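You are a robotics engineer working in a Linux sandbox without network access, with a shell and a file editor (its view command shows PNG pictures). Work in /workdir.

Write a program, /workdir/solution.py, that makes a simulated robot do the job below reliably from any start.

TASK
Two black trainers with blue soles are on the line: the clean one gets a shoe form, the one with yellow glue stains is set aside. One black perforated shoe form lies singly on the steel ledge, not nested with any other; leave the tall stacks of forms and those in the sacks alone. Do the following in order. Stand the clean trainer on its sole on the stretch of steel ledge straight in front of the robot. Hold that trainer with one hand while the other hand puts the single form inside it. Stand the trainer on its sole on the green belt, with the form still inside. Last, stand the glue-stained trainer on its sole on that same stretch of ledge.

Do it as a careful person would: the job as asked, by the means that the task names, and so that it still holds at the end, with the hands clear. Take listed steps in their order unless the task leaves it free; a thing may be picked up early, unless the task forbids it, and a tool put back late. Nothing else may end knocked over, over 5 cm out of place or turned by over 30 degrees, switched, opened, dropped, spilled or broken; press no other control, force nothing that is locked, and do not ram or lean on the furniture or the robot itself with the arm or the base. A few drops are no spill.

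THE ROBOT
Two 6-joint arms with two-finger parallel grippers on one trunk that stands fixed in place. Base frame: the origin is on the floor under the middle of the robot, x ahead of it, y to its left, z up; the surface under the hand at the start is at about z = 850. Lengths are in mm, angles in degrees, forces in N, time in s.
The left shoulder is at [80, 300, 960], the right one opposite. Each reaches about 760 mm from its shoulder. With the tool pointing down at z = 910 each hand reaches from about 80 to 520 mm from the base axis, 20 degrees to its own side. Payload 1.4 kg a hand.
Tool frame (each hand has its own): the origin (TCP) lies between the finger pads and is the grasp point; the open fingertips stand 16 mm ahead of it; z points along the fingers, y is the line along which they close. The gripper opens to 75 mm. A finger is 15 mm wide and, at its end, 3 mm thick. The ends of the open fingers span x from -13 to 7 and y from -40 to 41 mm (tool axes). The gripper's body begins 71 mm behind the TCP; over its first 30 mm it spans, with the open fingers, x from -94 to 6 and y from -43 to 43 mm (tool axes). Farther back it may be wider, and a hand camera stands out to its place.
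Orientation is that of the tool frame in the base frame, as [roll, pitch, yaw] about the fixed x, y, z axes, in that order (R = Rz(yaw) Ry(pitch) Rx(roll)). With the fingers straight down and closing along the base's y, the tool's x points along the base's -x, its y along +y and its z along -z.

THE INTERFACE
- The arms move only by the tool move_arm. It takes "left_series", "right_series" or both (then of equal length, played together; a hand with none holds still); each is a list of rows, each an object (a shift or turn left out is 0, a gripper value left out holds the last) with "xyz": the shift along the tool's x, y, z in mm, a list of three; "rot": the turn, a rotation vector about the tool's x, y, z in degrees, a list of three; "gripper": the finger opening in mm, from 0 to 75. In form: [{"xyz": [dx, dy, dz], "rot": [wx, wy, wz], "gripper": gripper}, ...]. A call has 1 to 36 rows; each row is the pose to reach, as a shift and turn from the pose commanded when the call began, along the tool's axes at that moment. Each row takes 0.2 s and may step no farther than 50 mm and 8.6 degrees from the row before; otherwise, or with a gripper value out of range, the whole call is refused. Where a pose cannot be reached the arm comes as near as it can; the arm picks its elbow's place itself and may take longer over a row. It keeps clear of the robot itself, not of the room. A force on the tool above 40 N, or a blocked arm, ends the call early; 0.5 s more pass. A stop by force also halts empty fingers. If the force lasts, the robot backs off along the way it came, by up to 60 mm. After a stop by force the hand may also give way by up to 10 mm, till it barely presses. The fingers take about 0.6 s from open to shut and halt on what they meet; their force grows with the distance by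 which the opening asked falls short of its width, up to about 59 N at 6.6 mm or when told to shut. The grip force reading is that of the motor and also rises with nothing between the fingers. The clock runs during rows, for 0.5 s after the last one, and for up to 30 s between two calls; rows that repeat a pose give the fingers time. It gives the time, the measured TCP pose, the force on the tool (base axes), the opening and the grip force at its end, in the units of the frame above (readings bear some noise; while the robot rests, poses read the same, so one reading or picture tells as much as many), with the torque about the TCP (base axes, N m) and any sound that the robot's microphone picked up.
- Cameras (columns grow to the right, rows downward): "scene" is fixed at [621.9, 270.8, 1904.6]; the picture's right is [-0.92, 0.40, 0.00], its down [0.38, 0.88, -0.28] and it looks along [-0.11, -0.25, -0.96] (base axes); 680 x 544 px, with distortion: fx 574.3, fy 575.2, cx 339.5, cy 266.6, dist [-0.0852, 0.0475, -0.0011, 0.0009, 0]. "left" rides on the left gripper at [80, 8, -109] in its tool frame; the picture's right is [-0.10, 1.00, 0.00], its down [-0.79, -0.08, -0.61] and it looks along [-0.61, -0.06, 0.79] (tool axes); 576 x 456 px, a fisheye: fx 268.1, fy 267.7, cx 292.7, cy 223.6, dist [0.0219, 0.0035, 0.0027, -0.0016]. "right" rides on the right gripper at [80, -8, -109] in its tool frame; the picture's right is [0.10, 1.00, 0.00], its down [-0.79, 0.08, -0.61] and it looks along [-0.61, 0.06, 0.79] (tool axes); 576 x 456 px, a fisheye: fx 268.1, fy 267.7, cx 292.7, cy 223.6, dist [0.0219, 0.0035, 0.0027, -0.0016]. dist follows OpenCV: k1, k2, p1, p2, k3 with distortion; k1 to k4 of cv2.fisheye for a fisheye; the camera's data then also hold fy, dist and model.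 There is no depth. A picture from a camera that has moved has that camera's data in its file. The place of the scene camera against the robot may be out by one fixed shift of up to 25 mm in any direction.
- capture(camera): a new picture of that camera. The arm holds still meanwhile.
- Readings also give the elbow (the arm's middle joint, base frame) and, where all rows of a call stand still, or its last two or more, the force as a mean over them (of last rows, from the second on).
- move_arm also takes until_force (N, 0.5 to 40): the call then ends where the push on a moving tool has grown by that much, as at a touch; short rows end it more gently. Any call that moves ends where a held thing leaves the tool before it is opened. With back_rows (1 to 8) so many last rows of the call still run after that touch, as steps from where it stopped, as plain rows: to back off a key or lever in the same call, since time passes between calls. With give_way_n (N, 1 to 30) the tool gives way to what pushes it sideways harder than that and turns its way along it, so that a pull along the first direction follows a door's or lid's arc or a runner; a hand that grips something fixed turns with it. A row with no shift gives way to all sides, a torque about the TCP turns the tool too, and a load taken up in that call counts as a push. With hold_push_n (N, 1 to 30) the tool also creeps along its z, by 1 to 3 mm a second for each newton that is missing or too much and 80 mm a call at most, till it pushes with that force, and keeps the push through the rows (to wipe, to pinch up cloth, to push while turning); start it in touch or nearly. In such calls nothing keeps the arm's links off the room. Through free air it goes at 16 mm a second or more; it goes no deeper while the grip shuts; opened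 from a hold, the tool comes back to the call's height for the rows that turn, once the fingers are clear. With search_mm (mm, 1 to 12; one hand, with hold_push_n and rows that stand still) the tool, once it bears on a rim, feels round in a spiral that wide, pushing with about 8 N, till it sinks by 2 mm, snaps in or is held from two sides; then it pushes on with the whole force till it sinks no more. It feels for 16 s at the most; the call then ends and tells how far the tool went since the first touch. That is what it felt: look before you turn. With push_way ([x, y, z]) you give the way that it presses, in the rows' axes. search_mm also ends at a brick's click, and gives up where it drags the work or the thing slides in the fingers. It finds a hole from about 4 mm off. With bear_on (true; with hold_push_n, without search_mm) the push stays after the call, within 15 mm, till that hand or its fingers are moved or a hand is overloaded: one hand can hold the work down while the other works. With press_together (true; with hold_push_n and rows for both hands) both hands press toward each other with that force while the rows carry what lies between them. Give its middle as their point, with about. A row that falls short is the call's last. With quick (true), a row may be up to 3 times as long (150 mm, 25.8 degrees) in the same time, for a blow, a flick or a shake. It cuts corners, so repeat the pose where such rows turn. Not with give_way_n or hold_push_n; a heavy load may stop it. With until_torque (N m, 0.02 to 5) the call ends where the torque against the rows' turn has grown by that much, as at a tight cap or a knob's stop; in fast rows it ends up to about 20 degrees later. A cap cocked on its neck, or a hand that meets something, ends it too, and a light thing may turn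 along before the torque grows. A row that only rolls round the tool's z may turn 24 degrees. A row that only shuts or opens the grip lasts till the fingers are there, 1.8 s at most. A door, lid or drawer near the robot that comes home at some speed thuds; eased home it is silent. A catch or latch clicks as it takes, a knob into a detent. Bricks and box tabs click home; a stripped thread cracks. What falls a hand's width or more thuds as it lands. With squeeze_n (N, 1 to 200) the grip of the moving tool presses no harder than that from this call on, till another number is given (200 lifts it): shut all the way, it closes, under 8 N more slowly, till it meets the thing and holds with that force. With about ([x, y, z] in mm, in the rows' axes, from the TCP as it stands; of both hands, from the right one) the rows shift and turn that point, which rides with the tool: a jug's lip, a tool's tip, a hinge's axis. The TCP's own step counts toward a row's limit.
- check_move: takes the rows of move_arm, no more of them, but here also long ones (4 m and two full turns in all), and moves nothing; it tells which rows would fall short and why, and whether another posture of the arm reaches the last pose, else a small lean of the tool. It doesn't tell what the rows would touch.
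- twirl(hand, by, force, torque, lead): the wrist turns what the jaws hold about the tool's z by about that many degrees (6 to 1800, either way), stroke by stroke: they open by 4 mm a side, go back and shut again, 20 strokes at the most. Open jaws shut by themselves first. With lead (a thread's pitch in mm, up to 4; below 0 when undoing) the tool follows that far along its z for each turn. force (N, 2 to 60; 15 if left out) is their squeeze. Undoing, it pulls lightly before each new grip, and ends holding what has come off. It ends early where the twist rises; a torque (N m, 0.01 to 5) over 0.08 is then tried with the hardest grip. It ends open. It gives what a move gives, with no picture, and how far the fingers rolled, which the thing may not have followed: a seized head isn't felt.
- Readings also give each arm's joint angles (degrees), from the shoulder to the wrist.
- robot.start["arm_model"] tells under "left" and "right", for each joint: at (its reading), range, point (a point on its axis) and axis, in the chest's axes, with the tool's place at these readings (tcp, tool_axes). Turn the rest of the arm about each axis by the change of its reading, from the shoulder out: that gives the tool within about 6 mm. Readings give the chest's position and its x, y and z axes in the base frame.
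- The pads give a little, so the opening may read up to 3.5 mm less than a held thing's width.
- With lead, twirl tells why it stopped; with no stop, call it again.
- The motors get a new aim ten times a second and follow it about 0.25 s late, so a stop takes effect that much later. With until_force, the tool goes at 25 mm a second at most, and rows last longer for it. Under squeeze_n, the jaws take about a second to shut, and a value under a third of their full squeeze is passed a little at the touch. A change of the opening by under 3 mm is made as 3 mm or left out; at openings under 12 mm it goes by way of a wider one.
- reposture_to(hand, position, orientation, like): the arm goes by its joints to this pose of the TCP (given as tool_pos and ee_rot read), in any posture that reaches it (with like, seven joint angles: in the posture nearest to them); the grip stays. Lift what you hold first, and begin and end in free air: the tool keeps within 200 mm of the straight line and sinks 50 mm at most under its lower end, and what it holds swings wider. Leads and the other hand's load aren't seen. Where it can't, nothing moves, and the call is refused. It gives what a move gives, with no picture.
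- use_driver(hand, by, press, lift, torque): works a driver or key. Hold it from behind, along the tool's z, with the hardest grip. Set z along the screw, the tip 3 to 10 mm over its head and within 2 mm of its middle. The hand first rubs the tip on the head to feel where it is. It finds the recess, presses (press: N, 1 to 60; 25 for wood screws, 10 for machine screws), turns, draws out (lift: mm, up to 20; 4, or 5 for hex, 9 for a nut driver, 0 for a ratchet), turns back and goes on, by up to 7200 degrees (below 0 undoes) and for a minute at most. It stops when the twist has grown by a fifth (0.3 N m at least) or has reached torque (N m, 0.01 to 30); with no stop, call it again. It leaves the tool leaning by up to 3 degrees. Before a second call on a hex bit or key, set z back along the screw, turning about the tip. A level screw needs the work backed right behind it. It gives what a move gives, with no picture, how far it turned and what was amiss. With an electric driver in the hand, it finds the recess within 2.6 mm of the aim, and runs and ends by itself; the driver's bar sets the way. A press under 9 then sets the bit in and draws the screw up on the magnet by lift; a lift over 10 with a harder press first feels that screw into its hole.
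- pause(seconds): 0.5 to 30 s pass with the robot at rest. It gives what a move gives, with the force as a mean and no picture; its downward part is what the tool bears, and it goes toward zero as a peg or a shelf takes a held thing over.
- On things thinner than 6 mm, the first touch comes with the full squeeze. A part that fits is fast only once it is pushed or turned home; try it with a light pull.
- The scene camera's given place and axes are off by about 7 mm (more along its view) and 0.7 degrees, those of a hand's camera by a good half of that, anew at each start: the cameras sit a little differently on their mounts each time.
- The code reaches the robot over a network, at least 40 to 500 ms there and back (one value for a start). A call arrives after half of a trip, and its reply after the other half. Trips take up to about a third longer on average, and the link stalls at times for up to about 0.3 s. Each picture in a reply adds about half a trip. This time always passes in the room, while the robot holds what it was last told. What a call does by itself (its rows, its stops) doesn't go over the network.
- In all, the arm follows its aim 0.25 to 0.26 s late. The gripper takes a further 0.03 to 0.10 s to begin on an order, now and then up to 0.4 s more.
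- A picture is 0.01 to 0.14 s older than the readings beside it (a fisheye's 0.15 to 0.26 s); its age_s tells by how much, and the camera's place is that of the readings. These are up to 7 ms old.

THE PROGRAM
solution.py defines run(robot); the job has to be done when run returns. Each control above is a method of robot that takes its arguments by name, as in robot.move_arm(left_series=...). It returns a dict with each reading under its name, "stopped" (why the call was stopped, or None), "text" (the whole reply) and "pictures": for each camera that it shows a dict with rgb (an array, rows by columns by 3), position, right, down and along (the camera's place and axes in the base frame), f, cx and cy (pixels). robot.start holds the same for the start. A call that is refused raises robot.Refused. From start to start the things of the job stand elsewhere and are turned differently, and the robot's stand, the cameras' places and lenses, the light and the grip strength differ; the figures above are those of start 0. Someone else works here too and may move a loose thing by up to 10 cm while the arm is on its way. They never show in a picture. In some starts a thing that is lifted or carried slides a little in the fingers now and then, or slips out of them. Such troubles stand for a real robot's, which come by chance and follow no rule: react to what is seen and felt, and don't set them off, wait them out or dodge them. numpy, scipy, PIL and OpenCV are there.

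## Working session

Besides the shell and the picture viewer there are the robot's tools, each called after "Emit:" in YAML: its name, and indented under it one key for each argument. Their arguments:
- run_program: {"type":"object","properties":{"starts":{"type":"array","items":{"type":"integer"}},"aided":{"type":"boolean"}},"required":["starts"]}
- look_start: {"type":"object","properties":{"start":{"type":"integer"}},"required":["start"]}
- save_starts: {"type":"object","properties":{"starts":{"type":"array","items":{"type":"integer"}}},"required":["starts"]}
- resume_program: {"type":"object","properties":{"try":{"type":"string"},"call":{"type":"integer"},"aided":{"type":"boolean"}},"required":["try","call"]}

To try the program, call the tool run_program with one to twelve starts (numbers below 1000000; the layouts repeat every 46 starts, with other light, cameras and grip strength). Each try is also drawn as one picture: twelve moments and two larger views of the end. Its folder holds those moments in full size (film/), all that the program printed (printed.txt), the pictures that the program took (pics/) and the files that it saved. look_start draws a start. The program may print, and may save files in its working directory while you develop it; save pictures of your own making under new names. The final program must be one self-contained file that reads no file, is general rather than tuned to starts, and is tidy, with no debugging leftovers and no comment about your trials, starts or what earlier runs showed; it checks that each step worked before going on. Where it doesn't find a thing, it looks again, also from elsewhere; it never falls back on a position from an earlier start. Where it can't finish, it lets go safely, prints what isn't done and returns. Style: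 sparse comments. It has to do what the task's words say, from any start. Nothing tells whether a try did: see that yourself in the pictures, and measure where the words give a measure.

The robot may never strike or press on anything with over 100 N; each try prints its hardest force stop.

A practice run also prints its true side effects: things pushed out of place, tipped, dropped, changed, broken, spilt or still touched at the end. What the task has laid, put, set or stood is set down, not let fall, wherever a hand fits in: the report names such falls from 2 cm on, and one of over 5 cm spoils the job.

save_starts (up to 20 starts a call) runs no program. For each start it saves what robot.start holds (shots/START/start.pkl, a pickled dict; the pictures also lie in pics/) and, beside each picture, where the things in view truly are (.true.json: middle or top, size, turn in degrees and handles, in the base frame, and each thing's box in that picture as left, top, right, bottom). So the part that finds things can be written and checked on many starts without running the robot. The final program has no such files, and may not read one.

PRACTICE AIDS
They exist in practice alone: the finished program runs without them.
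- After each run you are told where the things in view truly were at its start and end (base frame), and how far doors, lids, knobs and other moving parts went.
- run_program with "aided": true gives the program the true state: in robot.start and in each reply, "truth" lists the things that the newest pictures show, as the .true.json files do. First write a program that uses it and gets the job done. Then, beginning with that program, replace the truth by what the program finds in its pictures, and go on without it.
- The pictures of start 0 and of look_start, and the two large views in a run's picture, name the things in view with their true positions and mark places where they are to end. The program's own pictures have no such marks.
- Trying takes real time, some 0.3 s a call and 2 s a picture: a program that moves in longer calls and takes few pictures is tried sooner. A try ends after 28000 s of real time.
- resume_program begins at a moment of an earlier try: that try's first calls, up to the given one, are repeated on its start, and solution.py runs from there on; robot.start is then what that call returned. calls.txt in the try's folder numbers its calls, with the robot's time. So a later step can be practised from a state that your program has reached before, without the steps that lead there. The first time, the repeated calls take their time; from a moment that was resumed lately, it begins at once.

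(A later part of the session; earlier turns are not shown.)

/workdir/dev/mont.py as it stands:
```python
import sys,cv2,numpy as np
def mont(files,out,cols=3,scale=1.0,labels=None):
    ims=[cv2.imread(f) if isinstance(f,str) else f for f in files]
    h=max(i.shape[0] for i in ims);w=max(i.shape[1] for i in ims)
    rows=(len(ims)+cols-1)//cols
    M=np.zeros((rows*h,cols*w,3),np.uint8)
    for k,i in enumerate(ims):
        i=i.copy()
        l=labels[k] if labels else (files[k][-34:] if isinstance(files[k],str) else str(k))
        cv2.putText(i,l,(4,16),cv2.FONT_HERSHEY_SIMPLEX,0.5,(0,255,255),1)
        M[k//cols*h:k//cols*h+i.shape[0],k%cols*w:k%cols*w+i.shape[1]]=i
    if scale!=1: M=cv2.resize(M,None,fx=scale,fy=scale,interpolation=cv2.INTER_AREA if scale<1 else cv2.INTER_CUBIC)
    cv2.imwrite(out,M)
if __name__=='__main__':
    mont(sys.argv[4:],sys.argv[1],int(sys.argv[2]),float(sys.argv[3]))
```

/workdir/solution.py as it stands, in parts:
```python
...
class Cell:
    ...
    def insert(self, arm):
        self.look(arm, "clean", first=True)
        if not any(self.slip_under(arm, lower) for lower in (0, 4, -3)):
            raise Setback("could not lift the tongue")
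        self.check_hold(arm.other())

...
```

Emit:
run_program:
  starts: [176,178,222,184,247,210,206,197,232,217,225,191]
  aided: false

```text
start 176: the program ran to its end; ended at 398 s after 288 calls; force stops 0; side effects: none; picture: runs/036_start176/film.png
truly, at the start (base frame, mm): trainer middle [656.0, 67.0, 903.0], turned 16.0 degrees; steel ledge top [430.0, -50.0, 850.0], turned -90.0 degrees; shoe form middle [463.0, -62.0, 869.0], turned 175.0 degrees; green belt top [840.0, 100.0, 848.0], turned -90.0 degrees; glue-stained trainer middle [670.0, -266.0, 903.0], turned 5.0 degrees; shoe form middle [436.0, 296.0, 884.0], turned -78.0 degrees; shoe form middle [436.0, 296.0, 892.0], turned -78.0 degrees; shoe form middle [436.0, 296.0, 877.0], turned -78.0 degrees; shoe form middle [436.0, 296.0, 899.0], turned -78.0 degrees; shoe form middle [436.0, 296.0, 869.0], turned -78.0 degrees; shoe form middle [436.0, 296.0, 906.0], turned -78.0 degrees; shoe form middle [436.0, 296.0, 914.0], turned -78.0 degrees; shoe form middle [436.0, 296.0, 921.0], turned -78.0 degrees; shoe form middle [436.0, 296.0, 929.0], turned -78.0 degrees; shoe form middle [436.0, 296.0, 936.0], turned -78.0 degrees; shoe form middle [436.0, 296.0, 944.0], turned -78.0 degrees
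truly, at the end (base frame, mm): trainer middle [779.0, 70.0, 903.0], turned -75.0 degrees; steel ledge top [430.0, -50.0, 850.0], turned -90.0 degrees; shoe form middle [753.0, 63.0, 889.0], turned -71.0 degrees; glue-stained trainer middle [449.0, -11.0, 905.0], turned 39.0 degrees; shoe form middle [435.0, 296.0, 1033.0], turned -77.0 degrees; shoe form middle [435.0, 296.0, 1040.0], turned -77.0 degrees; shoe form middle [435.0, 296.0, 1025.0], turned -77.0 degrees; shoe form middle [435.0, 296.0, 1047.0], turned -77.0 degrees; shoe form middle [435.0, 296.0, 1018.0], turned -77.0 degrees; shoe form middle [435.0, 296.0, 1055.0], turned -77.0 degrees; shoe form middle [435.0, 296.0, 1010.0], turned -77.0 degrees; shoe form middle [435.0, 296.0, 1062.0], turned -77.0 degrees; shoe form middle [435.0, 296.0, 1003.0], turned -77.0 degrees; shoe form middle [435.0, 296.0, 1070.0], turned -77.0 degrees; shoe form middle [435.0, 296.0, 995.0], turned -77.0 degrees; shoe form middle [435.0, 296.0, 1077.0], turned -77.0 degrees
truly, parts that move: lacing dial turns from 0 (shut) to 180 (open) degrees: 0 at the start, 0 to 11.2 on the way, 9.5 at the end; shoe tongue turns from -62 (shut) to 60 (open) degrees: -21.4 at the start, -27.9 to 56.6 on the way, -21.8 at the end; lacing dial turns from 0 (shut) to 180 (open) degrees: 0 at the start, 0 to 0 on the way, 0 at the end; shoe tongue turns from -62 (shut) to 60 (open) degrees: -20 at the start, -20 to -20 on the way, -20 at the end; lacing dial turns from 0 (shut) to 180 (open) degrees: 0 at the start, 0 to 0 on the way, 0 at the end; shoe tongue turns from -62 (shut) to 60 (open) degrees: -21.4 at the start, -21.4 to -21.4 on the way, -21.4 at the end; shoe tongue turns from -62 (shut) to 60 (open) degrees: -20 at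 the start, -20 to -20 on the way, -20 at the end; lacing dial turns from 0 (shut) to 180 (open) degrees: 0 at the start, 0 to 0 on the way, 0 at the end

start 178: the program ran to its end; ended at 538 s after 341 calls; force stops 0; side effects: none; picture: runs/036_start178/film.png
truly, at the start (base frame, mm): trainer middle [774.0, 104.0, 903.0], turned 94.0 degrees; steel ledge top [430.0, -50.0, 850.0], turned -90.0 degrees; shoe form middle [512.0, 116.0, 869.0], turned 25.0 degrees; green belt top [840.0, 100.0, 848.0], turned -90.0 degrees; glue-stained trainer middle [811.0, -118.0, 903.0], turned -80.0 degrees; shoe form middle [436.0, 296.0, 884.0], turned -78.0 degrees; shoe form middle [436.0, 296.0, 892.0], turned -78.0 degrees; shoe form middle [436.0, 296.0, 877.0], turned -78.0 degrees; shoe form middle [436.0, 296.0, 899.0], turned -78.0 degrees; shoe form middle [436.0, 296.0, 869.0], turned -78.0 degrees; shoe form middle [436.0, 296.0, 906.0], turned -78.0 degrees; shoe form middle [436.0, 296.0, 914.0], turned -78.0 degrees; shoe form middle [436.0, 296.0, 921.0], turned -78.0 degrees; shoe form middle [436.0, 296.0, 929.0], turned -78.0 degrees; shoe form middle [436.0, 296.0, 936.0], turned -78.0 degrees; shoe form middle [436.0, 296.0, 944.0], turned -78.0 degrees
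truly, at the end (base frame, mm): trainer middle [782.0, 112.0, 903.0], turned -74.0 degrees; steel ledge top [430.0, -50.0, 850.0], turned -90.0 degrees; shoe form middle [747.0, 100.0, 889.0], turned -72.0 degrees; glue-stained trainer middle [462.0, -7.0, 905.0], turned -17.0 degrees; shoe form middle [435.0, 296.0, 1025.0], turned -77.0 degrees; shoe form middle [435.0, 296.0, 1018.0], turned -77.0 degrees; shoe form middle [435.0, 296.0, 1033.0], turned -77.0 degrees; shoe form middle [435.0, 296.0, 1010.0], turned -77.0 degrees; shoe form middle [435.0, 296.0, 1040.0], turned -77.0 degrees; shoe form middle [435.0, 296.0, 1003.0], turned -77.0 degrees; shoe form middle [435.0, 296.0, 1047.0], turned -77.0 degrees; shoe form middle [435.0, 296.0, 995.0], turned -77.0 degrees; shoe form middle [435.0, 296.0, 1055.0], turned -77.0 degrees; shoe form middle [435.0, 296.0, 988.0], turned -77.0 degrees; shoe form middle [435.0, 296.0, 1062.0], turned -77.0 degrees; shoe form middle [435.0, 296.0, 981.0], turned -77.0 degrees
truly, parts that move: lacing dial turns from 0 (shut) to 180 (open) degrees: 0 at the start, 0 to 23.4 on the way, 0 at the end; shoe tongue turns from -62 (shut) to 60 (open) degrees: -19.7 at the start, -21.4 to 51.1 on the way, -19.9 at the end; shoe tongue turns from -62 (shut) to 60 (open) degrees: -19.7 at the start, -19.7 to -19.7 on the way, -19.7 at the end; shoe tongue turns from -62 (shut) to 60 (open) degrees: -21.4 at the start, -21.4 to -21.4 on the way, -21.4 at the end; shoe tongue turns from -62 (shut) to 60 (open) degrees: -19.6 at the start, -19.6 to -19.6 on the way, -19.6 at the end; shoe tongue turns from -62 (shut) to 60 (open) degrees: -19.3 at the start, -19.3 to -19.3 on the way, -19.3 at the end

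start 222: the program ran to its end; ended at 449 s after 305 calls; force stops 0; side effects: none; picture: runs/036_start222/film.png
truly, at the start (base frame, mm): trainer middle [656.0, 67.0, 903.0], turned 16.0 degrees; steel ledge top [430.0, -50.0, 850.0], turned -90.0 degrees; shoe form middle [463.0, -62.0, 869.0], turned 175.0 degrees; green belt top [840.0, 100.0, 848.0], turned -90.0 degrees; glue-stained trainer middle [670.0, -266.0, 903.0], turned 5.0 degrees; shoe form middle [436.0, 296.0, 884.0], turned -78.0 degrees; shoe form middle [436.0, 296.0, 892.0], turned -78.0 degrees; shoe form middle [436.0, 296.0, 877.0], turned -78.0 degrees; shoe form middle [436.0, 296.0, 899.0], turned -78.0 degrees; shoe form middle [436.0, 296.0, 869.0], turned -78.0 degrees; shoe form middle [436.0, 296.0, 906.0], turned -78.0 degrees; shoe form middle [436.0, 296.0, 914.0], turned -78.0 degrees; shoe form middle [436.0, 296.0, 921.0], turned -78.0 degrees; shoe form middle [436.0, 296.0, 929.0], turned -78.0 degrees; shoe form middle [436.0, 296.0, 936.0], turned -78.0 degrees; shoe form middle [436.0, 296.0, 944.0], turned -78.0 degrees
truly, at the end (base frame, mm): trainer middle [780.0, 79.0, 903.0], turned -75.0 degrees; steel ledge top [430.0, -50.0, 850.0], turned -90.0 degrees; shoe form middle [762.0, 74.0, 889.0], turned -78.0 degrees; glue-stained trainer middle [446.0, -1.0, 905.0], turned 34.0 degrees; shoe form middle [435.0, 296.0, 1040.0], turned -77.0 degrees; shoe form middle [435.0, 296.0, 1033.0], turned -77.0 degrees; shoe form middle [435.0, 296.0, 1025.0], turned -77.0 degrees; shoe form middle [435.0, 296.0, 1047.0], turned -77.0 degrees; shoe form middle [435.0, 296.0, 1018.0], turned -77.0 degrees; shoe form middle [435.0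, 296.0, 1055.0], turned -77.0 degrees; shoe form middle [435.0, 296.0, 1010.0], turned -77.0 degrees; shoe form middle [435.0, 296.0, 1062.0], turned -77.0 degrees; shoe form middle [435.0, 296.0, 1003.0], turned -77.0 degrees; shoe form middle [435.0, 296.0, 1070.0], turned -77.0 degrees; shoe form middle [435.0, 296.0, 995.0], turned -77.0 degrees; shoe form middle [435.0, 296.0, 1077.0], turned -77.0 degrees
truly, parts that move: lacing dial turns from 0 (shut) to 180 (open) degrees: 0 at the start, 0 to 7.4 on the way, 4.5 at the end; shoe tongue turns from -62 (shut) to 60 (open) degrees: -21.4 at the start, -25.4 to 54.1 on the way, -21.8 at the end; shoe tongue turns from -62 (shut) to 60 (open) degrees: -15.7 at the start, -15.8 to -15.7 on the way, -15.8 at the end; lacing dial turns from 0 (shut) to 180 (open) degrees: 0 at the start, 0 to 0 on the way, 0 at the end; shoe tongue turns from -62 (shut) to 60 (open) degrees: -21.4 at the start, -21.4 to -21.4 on the way, -21.4 at the end; lacing dial turns from 0 (shut) to 180 (open) degrees: 0 at the start, 0 to 0 on the way, 0 at the end; shoe tongue turns from -62 (shut) to 60 (open) degrees: -15.7 at the start, -15.7 to -15.7 on the way, -15.7 at the end; lacing dial turns from 0 (shut) to 180 (open) degrees: 0 at the start, 0 to 0 on the way, 0 at the end
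Setback: the form is not where it was

start 184: the program ran to its end; ended at 451 s after 290 calls; force stops 0; side effects: none; picture: runs/036_start184/film.png
truly, at the start (base frame, mm): trainer middle [801.0, 183.0, 903.0], turned 110.0 degrees; steel ledge top [430.0, 50.0, 850.0], turned -90.0 degrees; shoe form middle [478.0, 0.0, 869.0], turned -123.0 degrees; green belt top [840.0, 200.0, 848.0], turned -90.0 degrees; glue-stained trainer middle [809.0, -122.0, 903.0], turned 170.0 degrees; shoe form middle [436.0, 396.0, 892.0], turned -78.0 degrees; shoe form middle [436.0, 396.0, 884.0], turned -78.0 degrees; shoe form middle [436.0, 396.0, 899.0], turned -78.0 degrees; shoe form middle [436.0, 396.0, 877.0], turned -78.0 degrees; shoe form middle [436.0, 396.0, 906.0], turned -78.0 degrees; shoe form middle [436.0, 396.0, 869.0], turned -78.0 degrees; shoe form middle [436.0, 396.0, 914.0], turned -78.0 degrees; shoe form middle [436.0, 396.0, 921.0], turned -78.0 degrees; shoe form middle [436.0, 396.0, 929.0], turned -78.0 degrees; shoe form middle [436.0, 396.0, 936.0], turned -78.0 degrees; shoe form middle [436.0, 396.0, 944.0], turned -78.0 degrees
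truly, at the end (base frame, mm): trainer middle [780.0, 195.0, 903.0], turned -75.0 degrees; steel ledge top [430.0, 50.0, 850.0], turned -90.0 degrees; shoe form middle [743.0, 185.0, 889.0], turned -72.0 degrees; glue-stained trainer middle [471.0, 0.0, 905.0], turned -172.0 degrees; shoe form middle [427.0, -345.0, 1040.0], turned -100.0 degrees; shoe form middle [427.0, -345.0, 1033.0], turned -100.0 degrees; shoe form middle [427.0, -345.0, 1048.0], turned -100.0 degrees; shoe form middle [426.0, -345.0, 1025.0], turned -100.0 degrees; shoe form middle [427.0, -345.0, 1055.0], turned -100.0 degrees; shoe form middle [426.0, -345.0, 1018.0], turned -100.0 degrees; shoe form middle [427.0, -345.0, 1063.0], turned -100.0 degrees; shoe form middle [426.0, -345.0, 1010.0], turned -100.0 degrees; shoe form middle [427.0, -345.0, 1003.0], turned -100.0 degrees; shoe form middle [427.0, -345.0, 995.0], turned -100.0 degrees; shoe form middle [427.0, -345.0, 988.0], turned -100.0 degrees; shoe form middle [427.0, -345.0, 980.0], turned -100.0 degrees
truly, parts that move: lacing dial turns from 0 (shut) to 180 (open) degrees: 0 at the start, 0 to 9.7 on the way, 9.7 at the end; shoe tongue turns from -62 (shut) to 60 (open) degrees: -19.7 at the start, -21.4 to 48.4 on the way, -15.5 at the end
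Setback: the form is not where it was

start 247: the program ran to its end; ended at 438 s after 286 calls; force stops 0; side effects: none; picture: runs/036_start247/film.png
truly, at the start (base frame, mm): trainer middle [744.0, 167.0, 903.0], turned -61.0 degrees; steel ledge top [430.0, 50.0, 850.0], turned -90.0 degrees; shoe form middle [505.0, -12.0, 869.0], turned 1.0 degrees; glue-stained trainer middle [755.0, -152.0, 903.0], turned 12.0 degrees; shoe form middle [436.0, 396.0, 892.0], turned -78.0 degrees; shoe form middle [436.0, 396.0, 884.0], turned -78.0 degrees; shoe form middle [436.0, 396.0, 899.0], turned -78.0 degrees; shoe form middle [436.0, 396.0, 877.0], turned -78.0 degrees; shoe form middle [436.0, 396.0, 906.0], turned -78.0 degrees; shoe form middle [436.0, 396.0, 869.0], turned -78.0 degrees; shoe form middle [436.0, 396.0, 914.0], turned -78.0 degrees; shoe form middle [436.0, 396.0, 921.0], turned -78.0 degrees; shoe form middle [436.0, 396.0, 929.0], turned -78.0 degrees; shoe form middle [436.0, 396.0, 936.0], turned -78.0 degrees; shoe form middle [427.0, -345.0, 884.0], turned -100.0 degrees; shoe form middle [427.0, -345.0, 892.0], turned -100.0 degrees
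truly, at the end (base frame, mm): trainer middle [727.0, 167.0, 903.0], turned -119.0 degrees; steel ledge top [430.0, 50.0, 850.0], turned -90.0 degrees; shoe form middle [703.0, 179.0, 889.0], turned -121.0 degrees; green belt top [840.0, 200.0, 848.0], turned -90.0 degrees; glue-stained trainer middle [442.0, 25.0, 905.0], turned 19.0 degrees; shoe form middle [427.0, -345.0, 1040.0], turned -100.0 degrees; shoe form middle [427.0, -345.0, 1033.0], turned -100.0 degrees; shoe form middle [427.0, -345.0, 1048.0], turned -100.0 degrees; shoe form middle [426.0, -345.0, 1025.0], turned -100.0 degrees; shoe form middle [427.0, -345.0, 1055.0], turned -100.0 degrees; shoe form middle [426.0, -345.0, 1018.0], turned -100.0 degrees; shoe form middle [427.0, -345.0, 1063.0], turned -100.0 degrees; shoe form middle [426.0, -345.0, 1010.0], turned -100.0 degrees; shoe form middle [427.0, -345.0, 1003.0], turned -100.0 degrees; shoe form middle [427.0, -345.0, 995.0], turned -100.0 degrees; shoe form middle [427.0, -345.0, 988.0], turned -100.0 degrees
truly, parts that move: shoe tongue turns from -62 (shut) to 60 (open) degrees: -19.7 at the start, -46.5 to 60 on the way, -19.8 at the end; lacing dial turns from 0 (shut) to 180 (open) degrees: 0 at the start, 0 to 21 on the way, 19.5 at the end

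start 210: the program ran to its end; ended at 544 s after 331 calls; force stops 0; side effects: none; picture: runs/036_start210/film.png
truly, at the start (base frame, mm): trainer middle [722.0, 73.0, 903.0], turned 149.0 degrees; steel ledge top [430.0, -50.0, 850.0], turned -90.0 degrees; shoe form middle [465.0, 144.0, 869.0], turned 90.0 degrees; green belt top [840.0, 100.0, 848.0], turned -90.0 degrees; glue-stained trainer middle [765.0, -250.0, 903.0], turned 177.0 degrees; shoe form middle [436.0, 296.0, 892.0], turned -78.0 degrees; shoe form middle [436.0, 296.0, 884.0], turned -78.0 degrees; shoe form middle [436.0, 296.0, 899.0], turned -78.0 degrees; shoe form middle [436.0, 296.0, 877.0], turned -78.0 degrees; shoe form middle [436.0, 296.0, 906.0], turned -78.0 degrees; shoe form middle [436.0, 296.0, 869.0], turned -78.0 degrees; shoe form middle [436.0, 296.0, 914.0], turned -78.0 degrees; shoe form middle [436.0, 296.0, 921.0], turned -78.0 degrees; shoe form middle [436.0, 296.0, 929.0], turned -78.0 degrees; shoe form middle [436.0, 296.0, 936.0], turned -78.0 degrees; shoe form middle [436.0, 296.0, 944.0], turned -78.0 degrees
truly, at the end (base frame, mm): trainer middle [773.0, 85.0, 903.0], turned -76.0 degrees; steel ledge top [430.0, -50.0, 850.0], turned -90.0 degrees; shoe form middle [737.0, 76.0, 889.0], turned -78.0 degrees; glue-stained trainer middle [464.0, -74.0, 905.0], turned -178.0 degrees; shoe form middle [435.0, 296.0, 1047.0], turned -77.0 degrees; shoe form middle [435.0, 296.0, 1040.0], turned -77.0 degrees; shoe form middle [435.0, 296.0, 1055.0], turned -77.0 degrees; shoe form middle [435.0, 296.0, 1033.0], turned -77.0 degrees; shoe form middle [435.0, 296.0, 1062.0], turned -77.0 degrees; shoe form middle [435.0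, 296.0, 1025.0], turned -77.0 degrees; shoe form middle [435.0, 296.0, 1070.0], turned -77.0 degrees; shoe form middle [435.0, 296.0, 1018.0], turned -77.0 degrees; shoe form middle [435.0, 296.0, 1077.0], turned -77.0 degrees; shoe form middle [435.0, 296.0, 1010.0], turned -77.0 degrees; shoe form middle [435.0, 296.0, 1084.0], turned -77.0 degrees; shoe form middle [435.0, 296.0, 1003.0], turned -77.0 degrees
truly, parts that move: lacing dial turns from 0 (shut) to 180 (open) degrees: 0 at the start, 0 to 5.1 on the way, 5 at the end; shoe tongue turns from -62 (shut) to 60 (open) degrees: -19.7 at the start, -21.4 to 60 on the way, -19.7 at the end
Setback: the left arm stopped: stopped in row 8 (left hand): the held thing left the tool; the commanded pose is now the measured one

start 206: the program ran to its end; ended at 477 s after 309 calls; force stops 0; side effects: none; picture: runs/036_start206/film.png
truly, at the start (base frame, mm): trainer middle [831.0, 251.0, 903.0], turned 70.0 degrees; steel ledge top [430.0, 50.0, 850.0], turned -90.0 degrees; shoe form middle [432.0, 12.0, 869.0], turned -40.0 degrees; green belt top [840.0, 200.0, 848.0], turned -90.0 degrees; glue-stained trainer middle [780.0, -100.0, 903.0], turned 163.0 degrees; shoe form middle [436.0, 396.0, 892.0], turned -78.0 degrees; shoe form middle [436.0, 396.0, 884.0], turned -78.0 degrees; shoe form middle [436.0, 396.0, 899.0], turned -78.0 degrees; shoe form middle [436.0, 396.0, 877.0], turned -78.0 degrees; shoe form middle [436.0, 396.0, 906.0], turned -78.0 degrees; shoe form middle [436.0, 396.0, 869.0], turned -78.0 degrees; shoe form middle [436.0, 396.0, 914.0], turned -78.0 degrees; shoe form middle [436.0, 396.0, 921.0], turned -78.0 degrees; shoe form middle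 [436.0, 396.0, 929.0], turned -78.0 degrees; shoe form middle [436.0, 396.0, 936.0], turned -78.0 degrees; shoe form middle [436.0, 396.0, 944.0], turned -78.0 degrees
truly, at the end (base frame, mm): trainer middle [785.0, 195.0, 903.0], turned -75.0 degrees; steel ledge top [430.0, 50.0, 850.0], turned -90.0 degrees; shoe form middle [746.0, 183.0, 889.0], turned -76.0 degrees; glue-stained trainer middle [448.0, 25.0, 905.0], turned 162.0 degrees; shoe form middle [427.0, -345.0, 1040.0], turned -100.0 degrees; shoe form middle [427.0, -345.0, 1033.0], turned -100.0 degrees; shoe form middle [427.0, -345.0, 1048.0], turned -100.0 degrees; shoe form middle [426.0, -345.0, 1025.0], turned -100.0 degrees; shoe form middle [427.0, -345.0, 1055.0], turned -100.0 degrees; shoe form middle [426.0, -345.0, 1018.0], turned -100.0 degrees; shoe form middle [427.0, -345.0, 1063.0], turned -100.0 degrees; shoe form middle [426.0, -345.0, 1010.0], turned -100.0 degrees; shoe form middle [427.0, -345.0, 1003.0], turned -100.0 degrees; shoe form middle [427.0, -345.0, 995.0], turned -100.0 degrees; shoe form middle [427.0, -345.0, 988.0], turned -100.0 degrees; shoe form middle [427.0, -345.0, 980.0], turned -100.0 degrees
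truly, parts that move: lacing dial turns from 0 (shut) to 180 (open) degrees: 0 at the start, 0 to 48.4 on the way, 0 at the end; shoe tongue turns from -62 (shut) to 60 (open) degrees: -19.7 at the start, -21.4 to 45.7 on the way, -16.9 at the end

start 197: the program ran to its end; ended at 497 s after 307 calls; force stops 0; side effects: none; picture: runs/036_start197/film.png
truly, at the start (base frame, mm): trainer middle [692.0, 135.0, 903.0], turned 34.0 degrees; steel ledge top [430.0, 50.0, 850.0], turned -90.0 degrees; shoe form middle [450.0, 11.0, 869.0], turned -22.0 degrees; green belt top [840.0, 200.0, 848.0], turned -90.0 degrees; glue-stained trainer middle [720.0, -205.0, 903.0], turned 67.0 degrees; shoe form middle [436.0, 396.0, 884.0], turned -78.0 degrees; shoe form middle [436.0, 396.0, 892.0], turned -78.0 degrees; shoe form middle [436.0, 396.0, 877.0], turned -78.0 degrees; shoe form middle [436.0, 396.0, 899.0], turned -78.0 degrees; shoe form middle [436.0, 396.0, 869.0], turned -78.0 degrees; shoe form middle [436.0, 396.0, 906.0], turned -78.0 degrees; shoe form middle [436.0, 396.0, 914.0], turned -78.0 degrees; shoe form middle [436.0, 396.0, 921.0], turned -78.0 degrees; shoe form middle [436.0, 396.0, 929.0], turned -78.0 degrees; shoe form middle [436.0, 396.0, 936.0], turned -78.0 degrees; shoe form middle [436.0, 396.0, 944.0], turned -78.0 degrees
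truly, at the end (base frame, mm): trainer middle [788.0, 73.0, 903.0], turned -107.0 degrees; shoe form middle [755.0, 82.0, 889.0], turned -103.0 degrees; green belt top [840.0, 200.0, 848.0], turned -90.0 degrees; glue-stained trainer middle [435.0, 17.0, 905.0], turned 136.0 degrees; shoe form middle [427.0, -345.0, 1040.0], turned -100.0 degrees; shoe form middle [427.0, -345.0, 1048.0], turned -100.0 degrees; shoe form middle [427.0, -345.0, 1033.0], turned -100.0 degrees; shoe form middle [427.0, -345.0, 1055.0], turned -100.0 degrees; shoe form middle [426.0, -345.0, 1025.0], turned -100.0 degrees; shoe form middle [427.0, -345.0, 1063.0], turned -100.0 degrees; shoe form middle [426.0, -345.0, 1018.0], turned -100.0 degrees; shoe form middle [426.0, -345.0, 1010.0], turned -100.0 degrees; shoe form middle [427.0, -345.0, 1003.0], turned -100.0 degrees; shoe form middle [427.0, -345.0, 995.0], turned -100.0 degrees; shoe form middle [427.0, -345.0, 988.0], turned -100.0 degrees; shoe form middle [427.0, -345.0, 980.0], turned -100.0 degrees
truly, parts that move: lacing dial turns from 0 (shut) to 180 (open) degrees: 0 at the start, 0 to 30.3 on the way, 3.3 at the end; shoe tongue turns from -62 (shut) to 60 (open) degrees: -19.7 at the start, -31.8 to 50.7 on the way, -19.3 at the end; lacing dial turns from 0 (shut) to 180 (open) degrees: 30.1 at the start, 30.1 to 30.1 on the way, 30.1 at the end; lacing dial turns from 0 (shut) to 180 (open) degrees: 0 at the start, 0 to 0 on the way, 0 at the end; lacing dial turns from 0 (shut) to 180 (open) degrees: 30.1 at the start, 30.1 to 30.1 on the way, 30.1 at the end

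start 232: the program ran to its end; ended at 451 s after 318 calls; force stops 0; side effects: none; picture: runs/036_start232/film.png
truly, at the start (base frame, mm): trainer middle [813.0, 119.0, 903.0], turned 150.0 degrees; steel ledge top [430.0, -50.0, 850.0], turned -90.0 degrees; shoe form middle [370.0, -28.0, 869.0], turned -45.0 degrees; glue-stained trainer middle [713.0, -185.0, 903.0], turned 42.0 degrees; shoe form middle [436.0, 296.0, 884.0], turned -78.0 degrees; shoe form middle [436.0, 296.0, 892.0], turned -78.0 degrees; shoe form middle [436.0, 296.0, 877.0], turned -78.0 degrees; shoe form middle [436.0, 296.0, 899.0], turned -78.0 degrees; shoe form middle [436.0, 296.0, 869.0], turned -78.0 degrees; shoe form middle [436.0, 296.0, 906.0], turned -78.0 degrees; shoe form middle [436.0, 296.0, 914.0], turned -78.0 degrees; shoe form middle [436.0, 296.0, 921.0], turned -78.0 degrees; shoe form middle [436.0, 296.0, 929.0], turned -78.0 degrees; shoe form middle [436.0, 296.0, 936.0], turned -78.0 degrees; shoe form middle [436.0, 296.0, 944.0], turned -78.0 degrees; shoe form middle [436.0, 296.0, 951.0], turned -78.0 degrees
truly, at the end (base frame, mm): trainer middle [761.0, 113.0, 903.0], turned -74.0 degrees; steel ledge top [430.0, -50.0, 850.0], turned -90.0 degrees; shoe form middle [731.0, 104.0, 889.0], turned -69.0 degrees; green belt top [840.0, 100.0, 848.0], turned -90.0 degrees; glue-stained trainer middle [433.0, -8.0, 905.0], turned 15.0 degrees; shoe form middle [435.0, 296.0, 1033.0], turned -77.0 degrees; shoe form middle [435.0, 296.0, 1040.0], turned -77.0 degrees; shoe form middle [435.0, 296.0, 1025.0], turned -77.0 degrees; shoe form middle [435.0, 296.0, 1047.0], turned -77.0 degrees; shoe form middle [435.0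, 296.0, 1018.0], turned -77.0 degrees; shoe form middle [435.0, 296.0, 1055.0], turned -77.0 degrees; shoe form middle [435.0, 296.0, 1010.0], turned -77.0 degrees; shoe form middle [435.0, 296.0, 1062.0], turned -77.0 degrees; shoe form middle [435.0, 296.0, 1003.0], turned -77.0 degrees; shoe form middle [435.0, 296.0, 1070.0], turned -77.0 degrees; shoe form middle [435.0, 296.0, 995.0], turned -77.0 degrees
truly, parts that move: lacing dial turns from 0 (shut) to 180 (open) degrees: 0 at the start, 0 to 0 on the way, 0 at the end; shoe tongue turns from -62 (shut) to 60 (open) degrees: -19.7 at the start, -23.8 to 58.6 on the way, -18.7 at the end; lacing dial turns from 0 (shut) to 180 (open) degrees: 0 at the start, 0 to 0 on the way, 0 at the end; lacing dial turns from 0 (shut) to 180 (open) degrees: 0 at the start, 0 to 37.4 on the way, 35.5 at the end; lacing dial turns from 0 (shut) to 180 (open) degrees: -0 at the start, -0 to -0 on the way, -0 at the end; lacing dial turns from 0 (shut) to 180 (open) degrees: -0 at the start, -0 to -0 on the way, -0 at the end; shoe tongue turns from -62 (shut) to 60 (open) degrees: -17.8 at the start, -17.8 to -17.8 on the way, -17.8 at the end; shoe tongue turns from -62 (shut) to 60 (open) degrees: -21.4 at the start, -21.4 to -21.4 on the way, -21.4 at the end

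start 217: the program ran to its end; ended at 450 s after 320 calls; force stops 0; side effects: none; picture: runs/036_start217/film.png
truly, at the start (base frame, mm): trainer middle [760.0, 83.0, 903.0], turned -27.0 degrees; steel ledge top [480.0, 0.0, 850.0], turned -90.0 degrees; shoe form middle [508.0, 91.0, 869.0], turned 6.0 degrees; green belt top [890.0, 150.0, 848.0], turned -90.0 degrees; glue-stained trainer middle [740.0, -241.0, 903.0], turned 157.0 degrees; shoe form middle [486.0, 346.0, 884.0], turned -78.0 degrees; shoe form middle [486.0, 346.0, 892.0], turned -78.0 degrees; shoe form middle [486.0, 346.0, 877.0], turned -78.0 degrees; shoe form middle [486.0, 346.0, 899.0], turned -78.0 degrees; shoe form middle [486.0, 346.0, 869.0], turned -78.0 degrees; shoe form middle [486.0, 346.0, 906.0], turned -78.0 degrees; shoe form middle [486.0, 346.0, 914.0], turned -78.0 degrees; shoe form middle [486.0, 346.0, 921.0], turned -78.0 degrees; shoe form middle [486.0, 346.0, 929.0], turned -78.0 degrees; shoe form middle [486.0, 346.0, 936.0], turned -78.0 degrees; shoe form middle [486.0, 346.0, 944.0], turned -78.0 degrees
truly, at the end (base frame, mm): trainer middle [780.0, 55.0, 903.0], turned -90.0 degrees; steel ledge top [480.0, 0.0, 850.0], turned -90.0 degrees; shoe form middle [740.0, 54.0, 889.0], turned -91.0 degrees; green belt top [890.0, 150.0, 848.0], turned -90.0 degrees; glue-stained trainer middle [481.0, 15.0, 905.0], turned 165.0 degrees; shoe form middle [485.0, 346.0, 1047.0], turned -77.0 degrees; shoe form middle [485.0, 346.0, 1040.0], turned -77.0 degrees; shoe form middle [485.0, 346.0, 1055.0], turned -77.0 degrees; shoe form middle [485.0, 346.0, 1033.0], turned -77.0 degrees; shoe form middle [485.0, 346.0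, 1062.0], turned -77.0 degrees; shoe form middle [485.0, 346.0, 1025.0], turned -77.0 degrees; shoe form middle [485.0, 346.0, 1070.0], turned -77.0 degrees; shoe form middle [485.0, 346.0, 1018.0], turned -77.0 degrees; shoe form middle [485.0, 346.0, 1077.0], turned -77.0 degrees; shoe form middle [485.0, 346.0, 1010.0], turned -77.0 degrees; shoe form middle [485.0, 346.0, 1084.0], turned -77.0 degrees
truly, parts that move: shoe tongue turns from -62 (shut) to 60 (open) degrees: -19.7 at the start, -21.4 to 45.9 on the way, -16.2 at the end; lacing dial turns from 0 (shut) to 180 (open) degrees: 0 at the start, 0 to 2.4 on the way, 2.3 at the end; shoe tongue turns from -62 (shut) to 60 (open) degrees: -21.4 at the start, -21.4 to -21.4 on the way, -21.4 at the end; shoe tongue turns from -62 (shut) to 60 (open) degrees: -19.7 at the start, -19.7 to -19.7 on the way, -19.7 at the end; shoe tongue turns from -62 (shut) to 60 (open) degrees: -19.5 at the start, -19.5 to -19.5 on the way, -19.5 at the end; shoe tongue turns from -62 (shut) to 60 (open) degrees: -19.3 at the start, -19.3 to -19.3 on the way, -19.3 at the end
Setback: the form is not where it was

start 225: the program ran to its end; ended at 554 s after 368 calls; force stops 0; side effects: none; picture: runs/036_start225/film.png
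truly, at the start (base frame, mm): trainer middle [748.0, 85.0, 903.0], turned 75.0 degrees; steel ledge top [430.0, -50.0, 850.0], turned -90.0 degrees; shoe form middle [490.0, 102.0, 869.0], turned 96.0 degrees; glue-stained trainer middle [701.0, -232.0, 903.0], turned -127.0 degrees; shoe form middle [436.0, 296.0, 884.0], turned -78.0 degrees; shoe form middle [436.0, 296.0, 892.0], turned -78.0 degrees; shoe form middle [436.0, 296.0, 877.0], turned -78.0 degrees; shoe form middle [436.0, 296.0, 899.0], turned -78.0 degrees; shoe form middle [436.0, 296.0, 869.0], turned -78.0 degrees; shoe form middle [436.0, 296.0, 906.0], turned -78.0 degrees; shoe form middle [436.0, 296.0, 914.0], turned -78.0 degrees; shoe form middle [436.0, 296.0, 921.0], turned -78.0 degrees; shoe form middle [436.0, 296.0, 929.0], turned -78.0 degrees; shoe form middle [436.0, 296.0, 936.0], turned -78.0 degrees; shoe form middle [436.0, 296.0, 944.0], turned -78.0 degrees; shoe form middle [436.0, 296.0, 951.0], turned -78.0 degrees
truly, at the end (base frame, mm): trainer middle [778.0, 87.0, 903.0], turned -75.0 degrees; steel ledge top [430.0, -50.0, 850.0], turned -90.0 degrees; shoe form middle [739.0, 76.0, 889.0], turned -77.0 degrees; glue-stained trainer middle [433.0, -3.0, 905.0], turned -17.0 degrees; shoe form middle [435.0, 296.0, 1040.0], turned -77.0 degrees; shoe form middle [435.0, 296.0, 1033.0], turned -77.0 degrees; shoe form middle [435.0, 296.0, 1047.0], turned -77.0 degrees; shoe form middle [435.0, 296.0, 1025.0], turned -77.0 degrees; shoe form middle [435.0, 296.0, 1055.0], turned -77.0 degrees; shoe form middle [435.0, 296.0, 1018.0], turned -77.0 degrees; shoe form middle [435.0, 296.0, 1062.0], turned -77.0 degrees; shoe form middle [435.0, 296.0, 1010.0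], turned -77.0 degrees; shoe form middle [435.0, 296.0, 1070.0], turned -77.0 degrees; shoe form middle [435.0, 296.0, 1003.0], turned -77.0 degrees; shoe form middle [435.0, 296.0, 1077.0], turned -77.0 degrees; shoe form middle [435.0, 296.0, 995.0], turned -77.0 degrees
truly, parts that move: lacing dial turns from 0 (shut) to 180 (open) degrees: 0 at the start, 0 to 2.3 on the way, 0 at the end; shoe tongue turns from -62 (shut) to 60 (open) degrees: -19.7 at the start, -21.4 to 53.9 on the way, -19.3 at the end
Setback: the right hand has no hold on the stained

start 191: the program ran to its end; ended at 529 s after 343 calls; force stops 0; side effects: none; picture: runs/036_start191/film.png
truly, at the start (base frame, mm): trainer middle [731.0, 77.0, 903.0], turned -125.0 degrees; steel ledge top [430.0, -100.0, 850.0], turned -90.0 degrees; shoe form middle [455.0, -68.0, 869.0], turned -61.0 degrees; glue-stained trainer middle [773.0, -252.0, 903.0], turned 12.0 degrees; shoe form middle [436.0, 246.0, 884.0], turned -78.0 degrees; shoe form middle [436.0, 246.0, 892.0], turned -78.0 degrees; shoe form middle [436.0, 246.0, 877.0], turned -78.0 degrees; shoe form middle [436.0, 246.0, 899.0], turned -78.0 degrees; shoe form middle [436.0, 246.0, 869.0], turned -78.0 degrees; shoe form middle [436.0, 246.0, 906.0], turned -78.0 degrees; shoe form middle [436.0, 246.0, 914.0], turned -78.0 degrees; shoe form middle [436.0, 246.0, 921.0], turned -78.0 degrees; shoe form middle [436.0, 246.0, 929.0], turned -78.0 degrees; shoe form middle [436.0, 246.0, 936.0], turned -78.0 degrees; shoe form middle [436.0, 246.0, 944.0], turned -78.0 degrees; shoe form middle [436.0, 246.0, 951.0], turned -78.0 degrees
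truly, at the end (base frame, mm): trainer middle [785.0, 56.0, 903.0], turned -77.0 degrees; steel ledge top [430.0, -100.0, 850.0], turned -90.0 degrees; shoe form middle [753.0, 47.0, 889.0], turned -77.0 degrees; glue-stained trainer middle [412.0, -44.0, 905.0], turned 164.0 degrees; shoe form middle [435.0, 246.0, 1025.0], turned -77.0 degrees; shoe form middle [435.0, 246.0, 1033.0], turned -77.0 degrees; shoe form middle [435.0, 246.0, 1018.0], turned -77.0 degrees; shoe form middle [435.0, 246.0, 1040.0], turned -77.0 degrees; shoe form middle [435.0, 246.0, 1010.0], turned -77.0 degrees; shoe form middle [435.0, 246.0, 1047.0], turned -77.0 degrees; shoe form middle [435.0, 246.0, 1003.0], turned -77.0 degrees; shoe form middle [435.0, 246.0, 1055.0], turned -77.0 degrees; shoe form middle [435.0, 246.0, 995.0], turned -77.0 degrees; shoe form middle [435.0, 246.0, 1062.0], turned -77.0 degrees; shoe form middle [435.0, 246.0, 988.0], turned -77.0 degrees; shoe form middle [435.0, 246.0, 1070.0], turned -77.0 degrees
truly, parts that move: shoe tongue turns from -62 (shut) to 60 (open) degrees: -19.7 at the start, -30.1 to 60 on the way, -17.3 at the end; lacing dial turns from 0 (shut) to 180 (open) degrees: 0 at the start, 0 to 16.7 on the way, 14.5 at the end
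```

```bash
cd /workdir; cp solution.py dev/old/solution_036.py; cp -r src dev/old/src_036; ls runs/036_start191/film | tr '\n' ' '; python - <<'E'
import glob,sys,cv2
sys.path.insert(0,'dev')
from mont import mont
ims=[];lab=[]
for s in [176,178,222,184,247,210,206,197,232,217,225,191]:
    ims.append(cv2.imread(f'runs/036_start{s}/film.png')[600:1000,70:570]);lab.append(str(s))
mont(ims,'view/a.png',4,0.8,lab)
E
sed -n '/^def slide/,/^def trainer_mesh/p' src/b_vis.py | head -90
```

```text
00_0s.png 01_24s.png 02_60s.png 03_86s.png 04_122s.png 05_152s.png 06_202s.png 07_252s.png 08_342s.png 09_414s.png 10_511s.png 11_529s.png def slide(view, x, sigma, radius, step=2):
    """Slides the mesh's outline over the picture to where it fits best. Returns x and the score there."""
    cam, mesh, model = view
    sigma = np.asarray(sigma, float)
    e, normal, cue, sign, length = mesh.outline(cam, model(x))
    if len(e) < 12:
        return x, 0.0
    P = mesh.points[mesh.edges[e]].mean(1)
    at = lambda v: cam.pixels(place(model(v), P))
    g = np.arange(-(radius // step), radius // step + 1) * step
    shifts = np.stack(np.meshgrid(g, g), -1).reshape(-1, 2)
    score = np.zeros(len(shifts))
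    mid = at(x)
    for kind in np.unique(cue):
        m = cue == kind
        spot, out = mid[m] + shifts[:, None], normal[m] * sign[m, None] * (1 + step)
        drop = sample(cam.cues[kind], spot - out) - sample(cam.cues[kind], spot + out)
        score += np.clip(drop / 0.5, -0.5, 1) @ length[m] / length.sum()
    k = np.argmax(score * (1 - 0.1 * (shifts**2).sum(1) / radius**2))
    target, start = (mid + shifts[k]).ravel(), x
    for _ in range(3):
        now = at(x).ravel()
        J = np.stack([(at(x + d).ravel() - now) / 0.05 for d in np.eye(len(x)) * 0.05], 1)
        w = 2 / len(P)
        x = x + np.linalg.solve(w * J.T @ J + np.diag(sigma ** -2.0), w * J.T @ (target - now) - (x - start) / sigma**2)
    return x, score[k]


def locate(view, x, sigma, radius, restarts=10):
    """The best fit near x out of several starting points, and the share of the outline that fits."""
    sigma, rng = np.asarray(sigma, float), np.random.default_rng(0)
    mostly_turning = np.r_[4 * sigma[:3], sigma[3:]]
    starts = [x, slide(view, x, sigma, radius)[0], slide(view, x, mostly_turning, radius)[0]]
    best, share = max((refine([view], start, sigma, centre=x) for start in starts), key=lambda fit: fit[1][0])
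    for _ in range(restarts):
        start = (x + best) / 2 + 0.7 * sigma * rng.normal(size=len(x))
        fit = refine([view], slide(view, start, sigma, radius // 2)[0], sigma, centre=x)
        if fit[1][0] > share[0] + 0.05:
            best, share = fit
    return best, share[0]


def ring(half, n=3):
    """A smooth closed ring from its left half, given from the heel to the toe."""
    half = np.asarray(half, float)
    loop = np.r_[half, half[-2:0:-1] * [1, -1, 1], half[:1]]
    return CubicSpline(np.arange(len(loop)), loop, bc_type="periodic")(np.arange(0, len(loop) - 1 - 1e-6, 1 / n))


def circle(r, z, n=12):
    a = np.arange(n) * -2 * np.pi / n
    return np.c_[r * np.cos(a), r * np.sin(a), np.full(n, z)]


def trainer_mesh(table):
```

View /workdir/view/a.png

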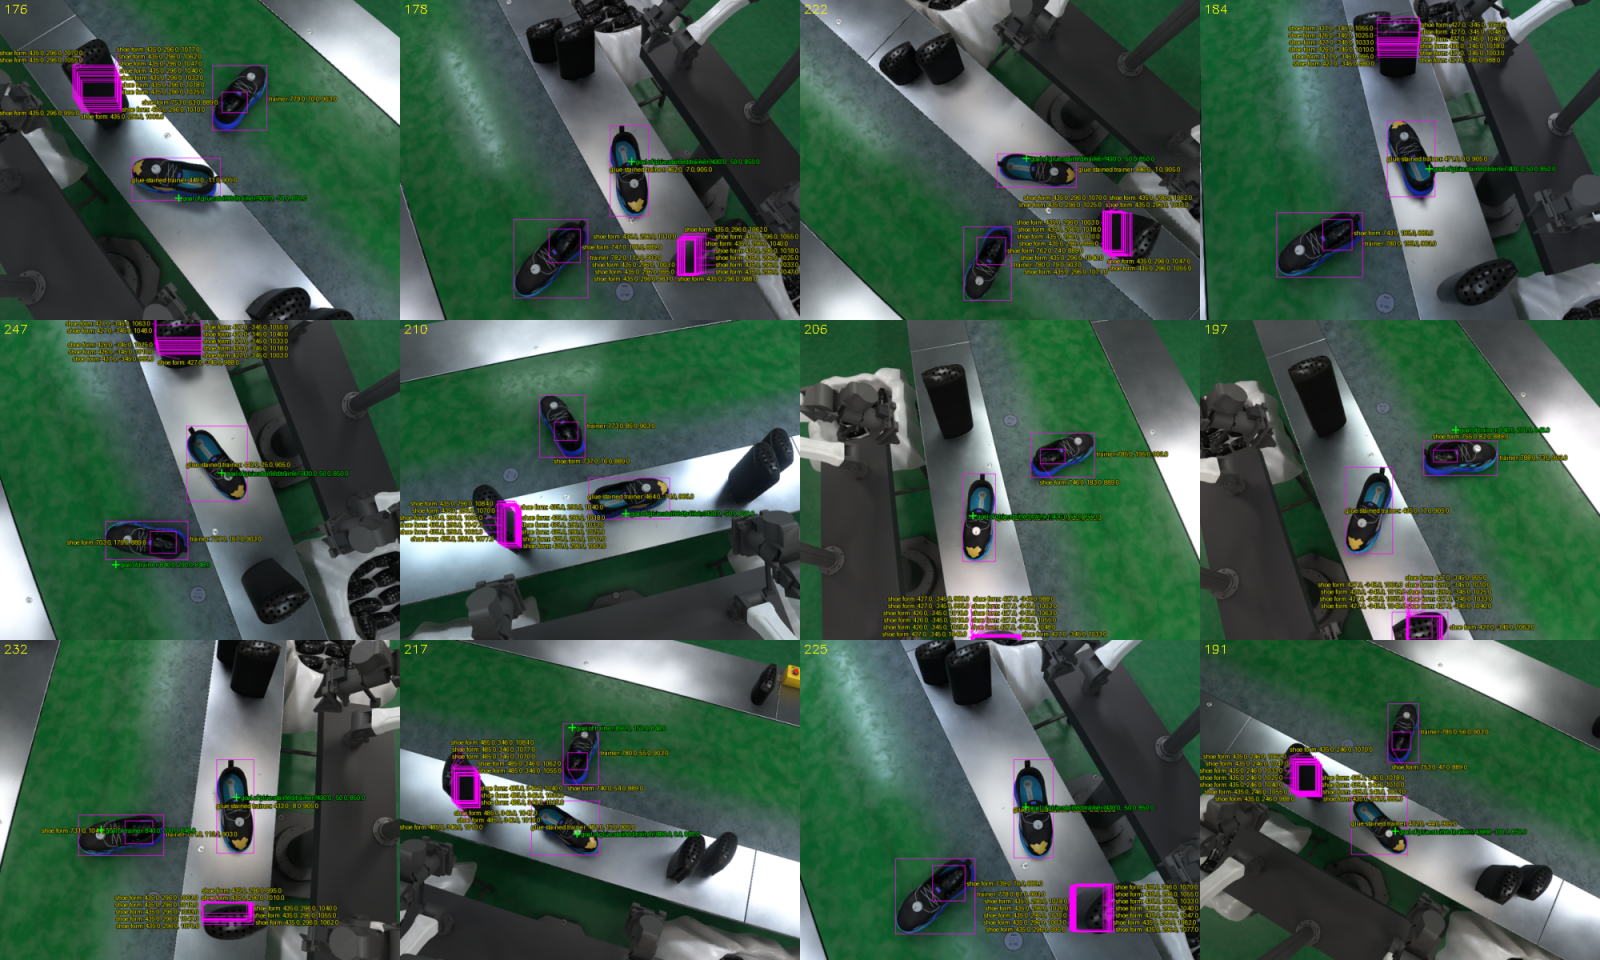

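```bash
cd /workdir; ls; ls runs | tail -20; cmp solution.py dev/old/solution_036.py && echo same; wc -l solution.py dev/src/* src/* 2>/dev/null
```

```text
dev
pics
runs
shots
solution.py
src
start0
view
028_start216
029_start178
030_start178
031_start178
032_start176
033_start176
034_start176
035_start176
036_start176
036_start178
036_start184
036_start191
036_start197
036_start206
036_start210
036_start217
036_start222
036_start225
036_start232
036_start247
same
  1518 solution.py
   246 src/a_kin.py
   314 src/b_vis.py
   140 src/bb_find.py
   312 src/bc_plan.py
   162 src/c_arm.py
   344 src/d_job.py
  3036 total
```

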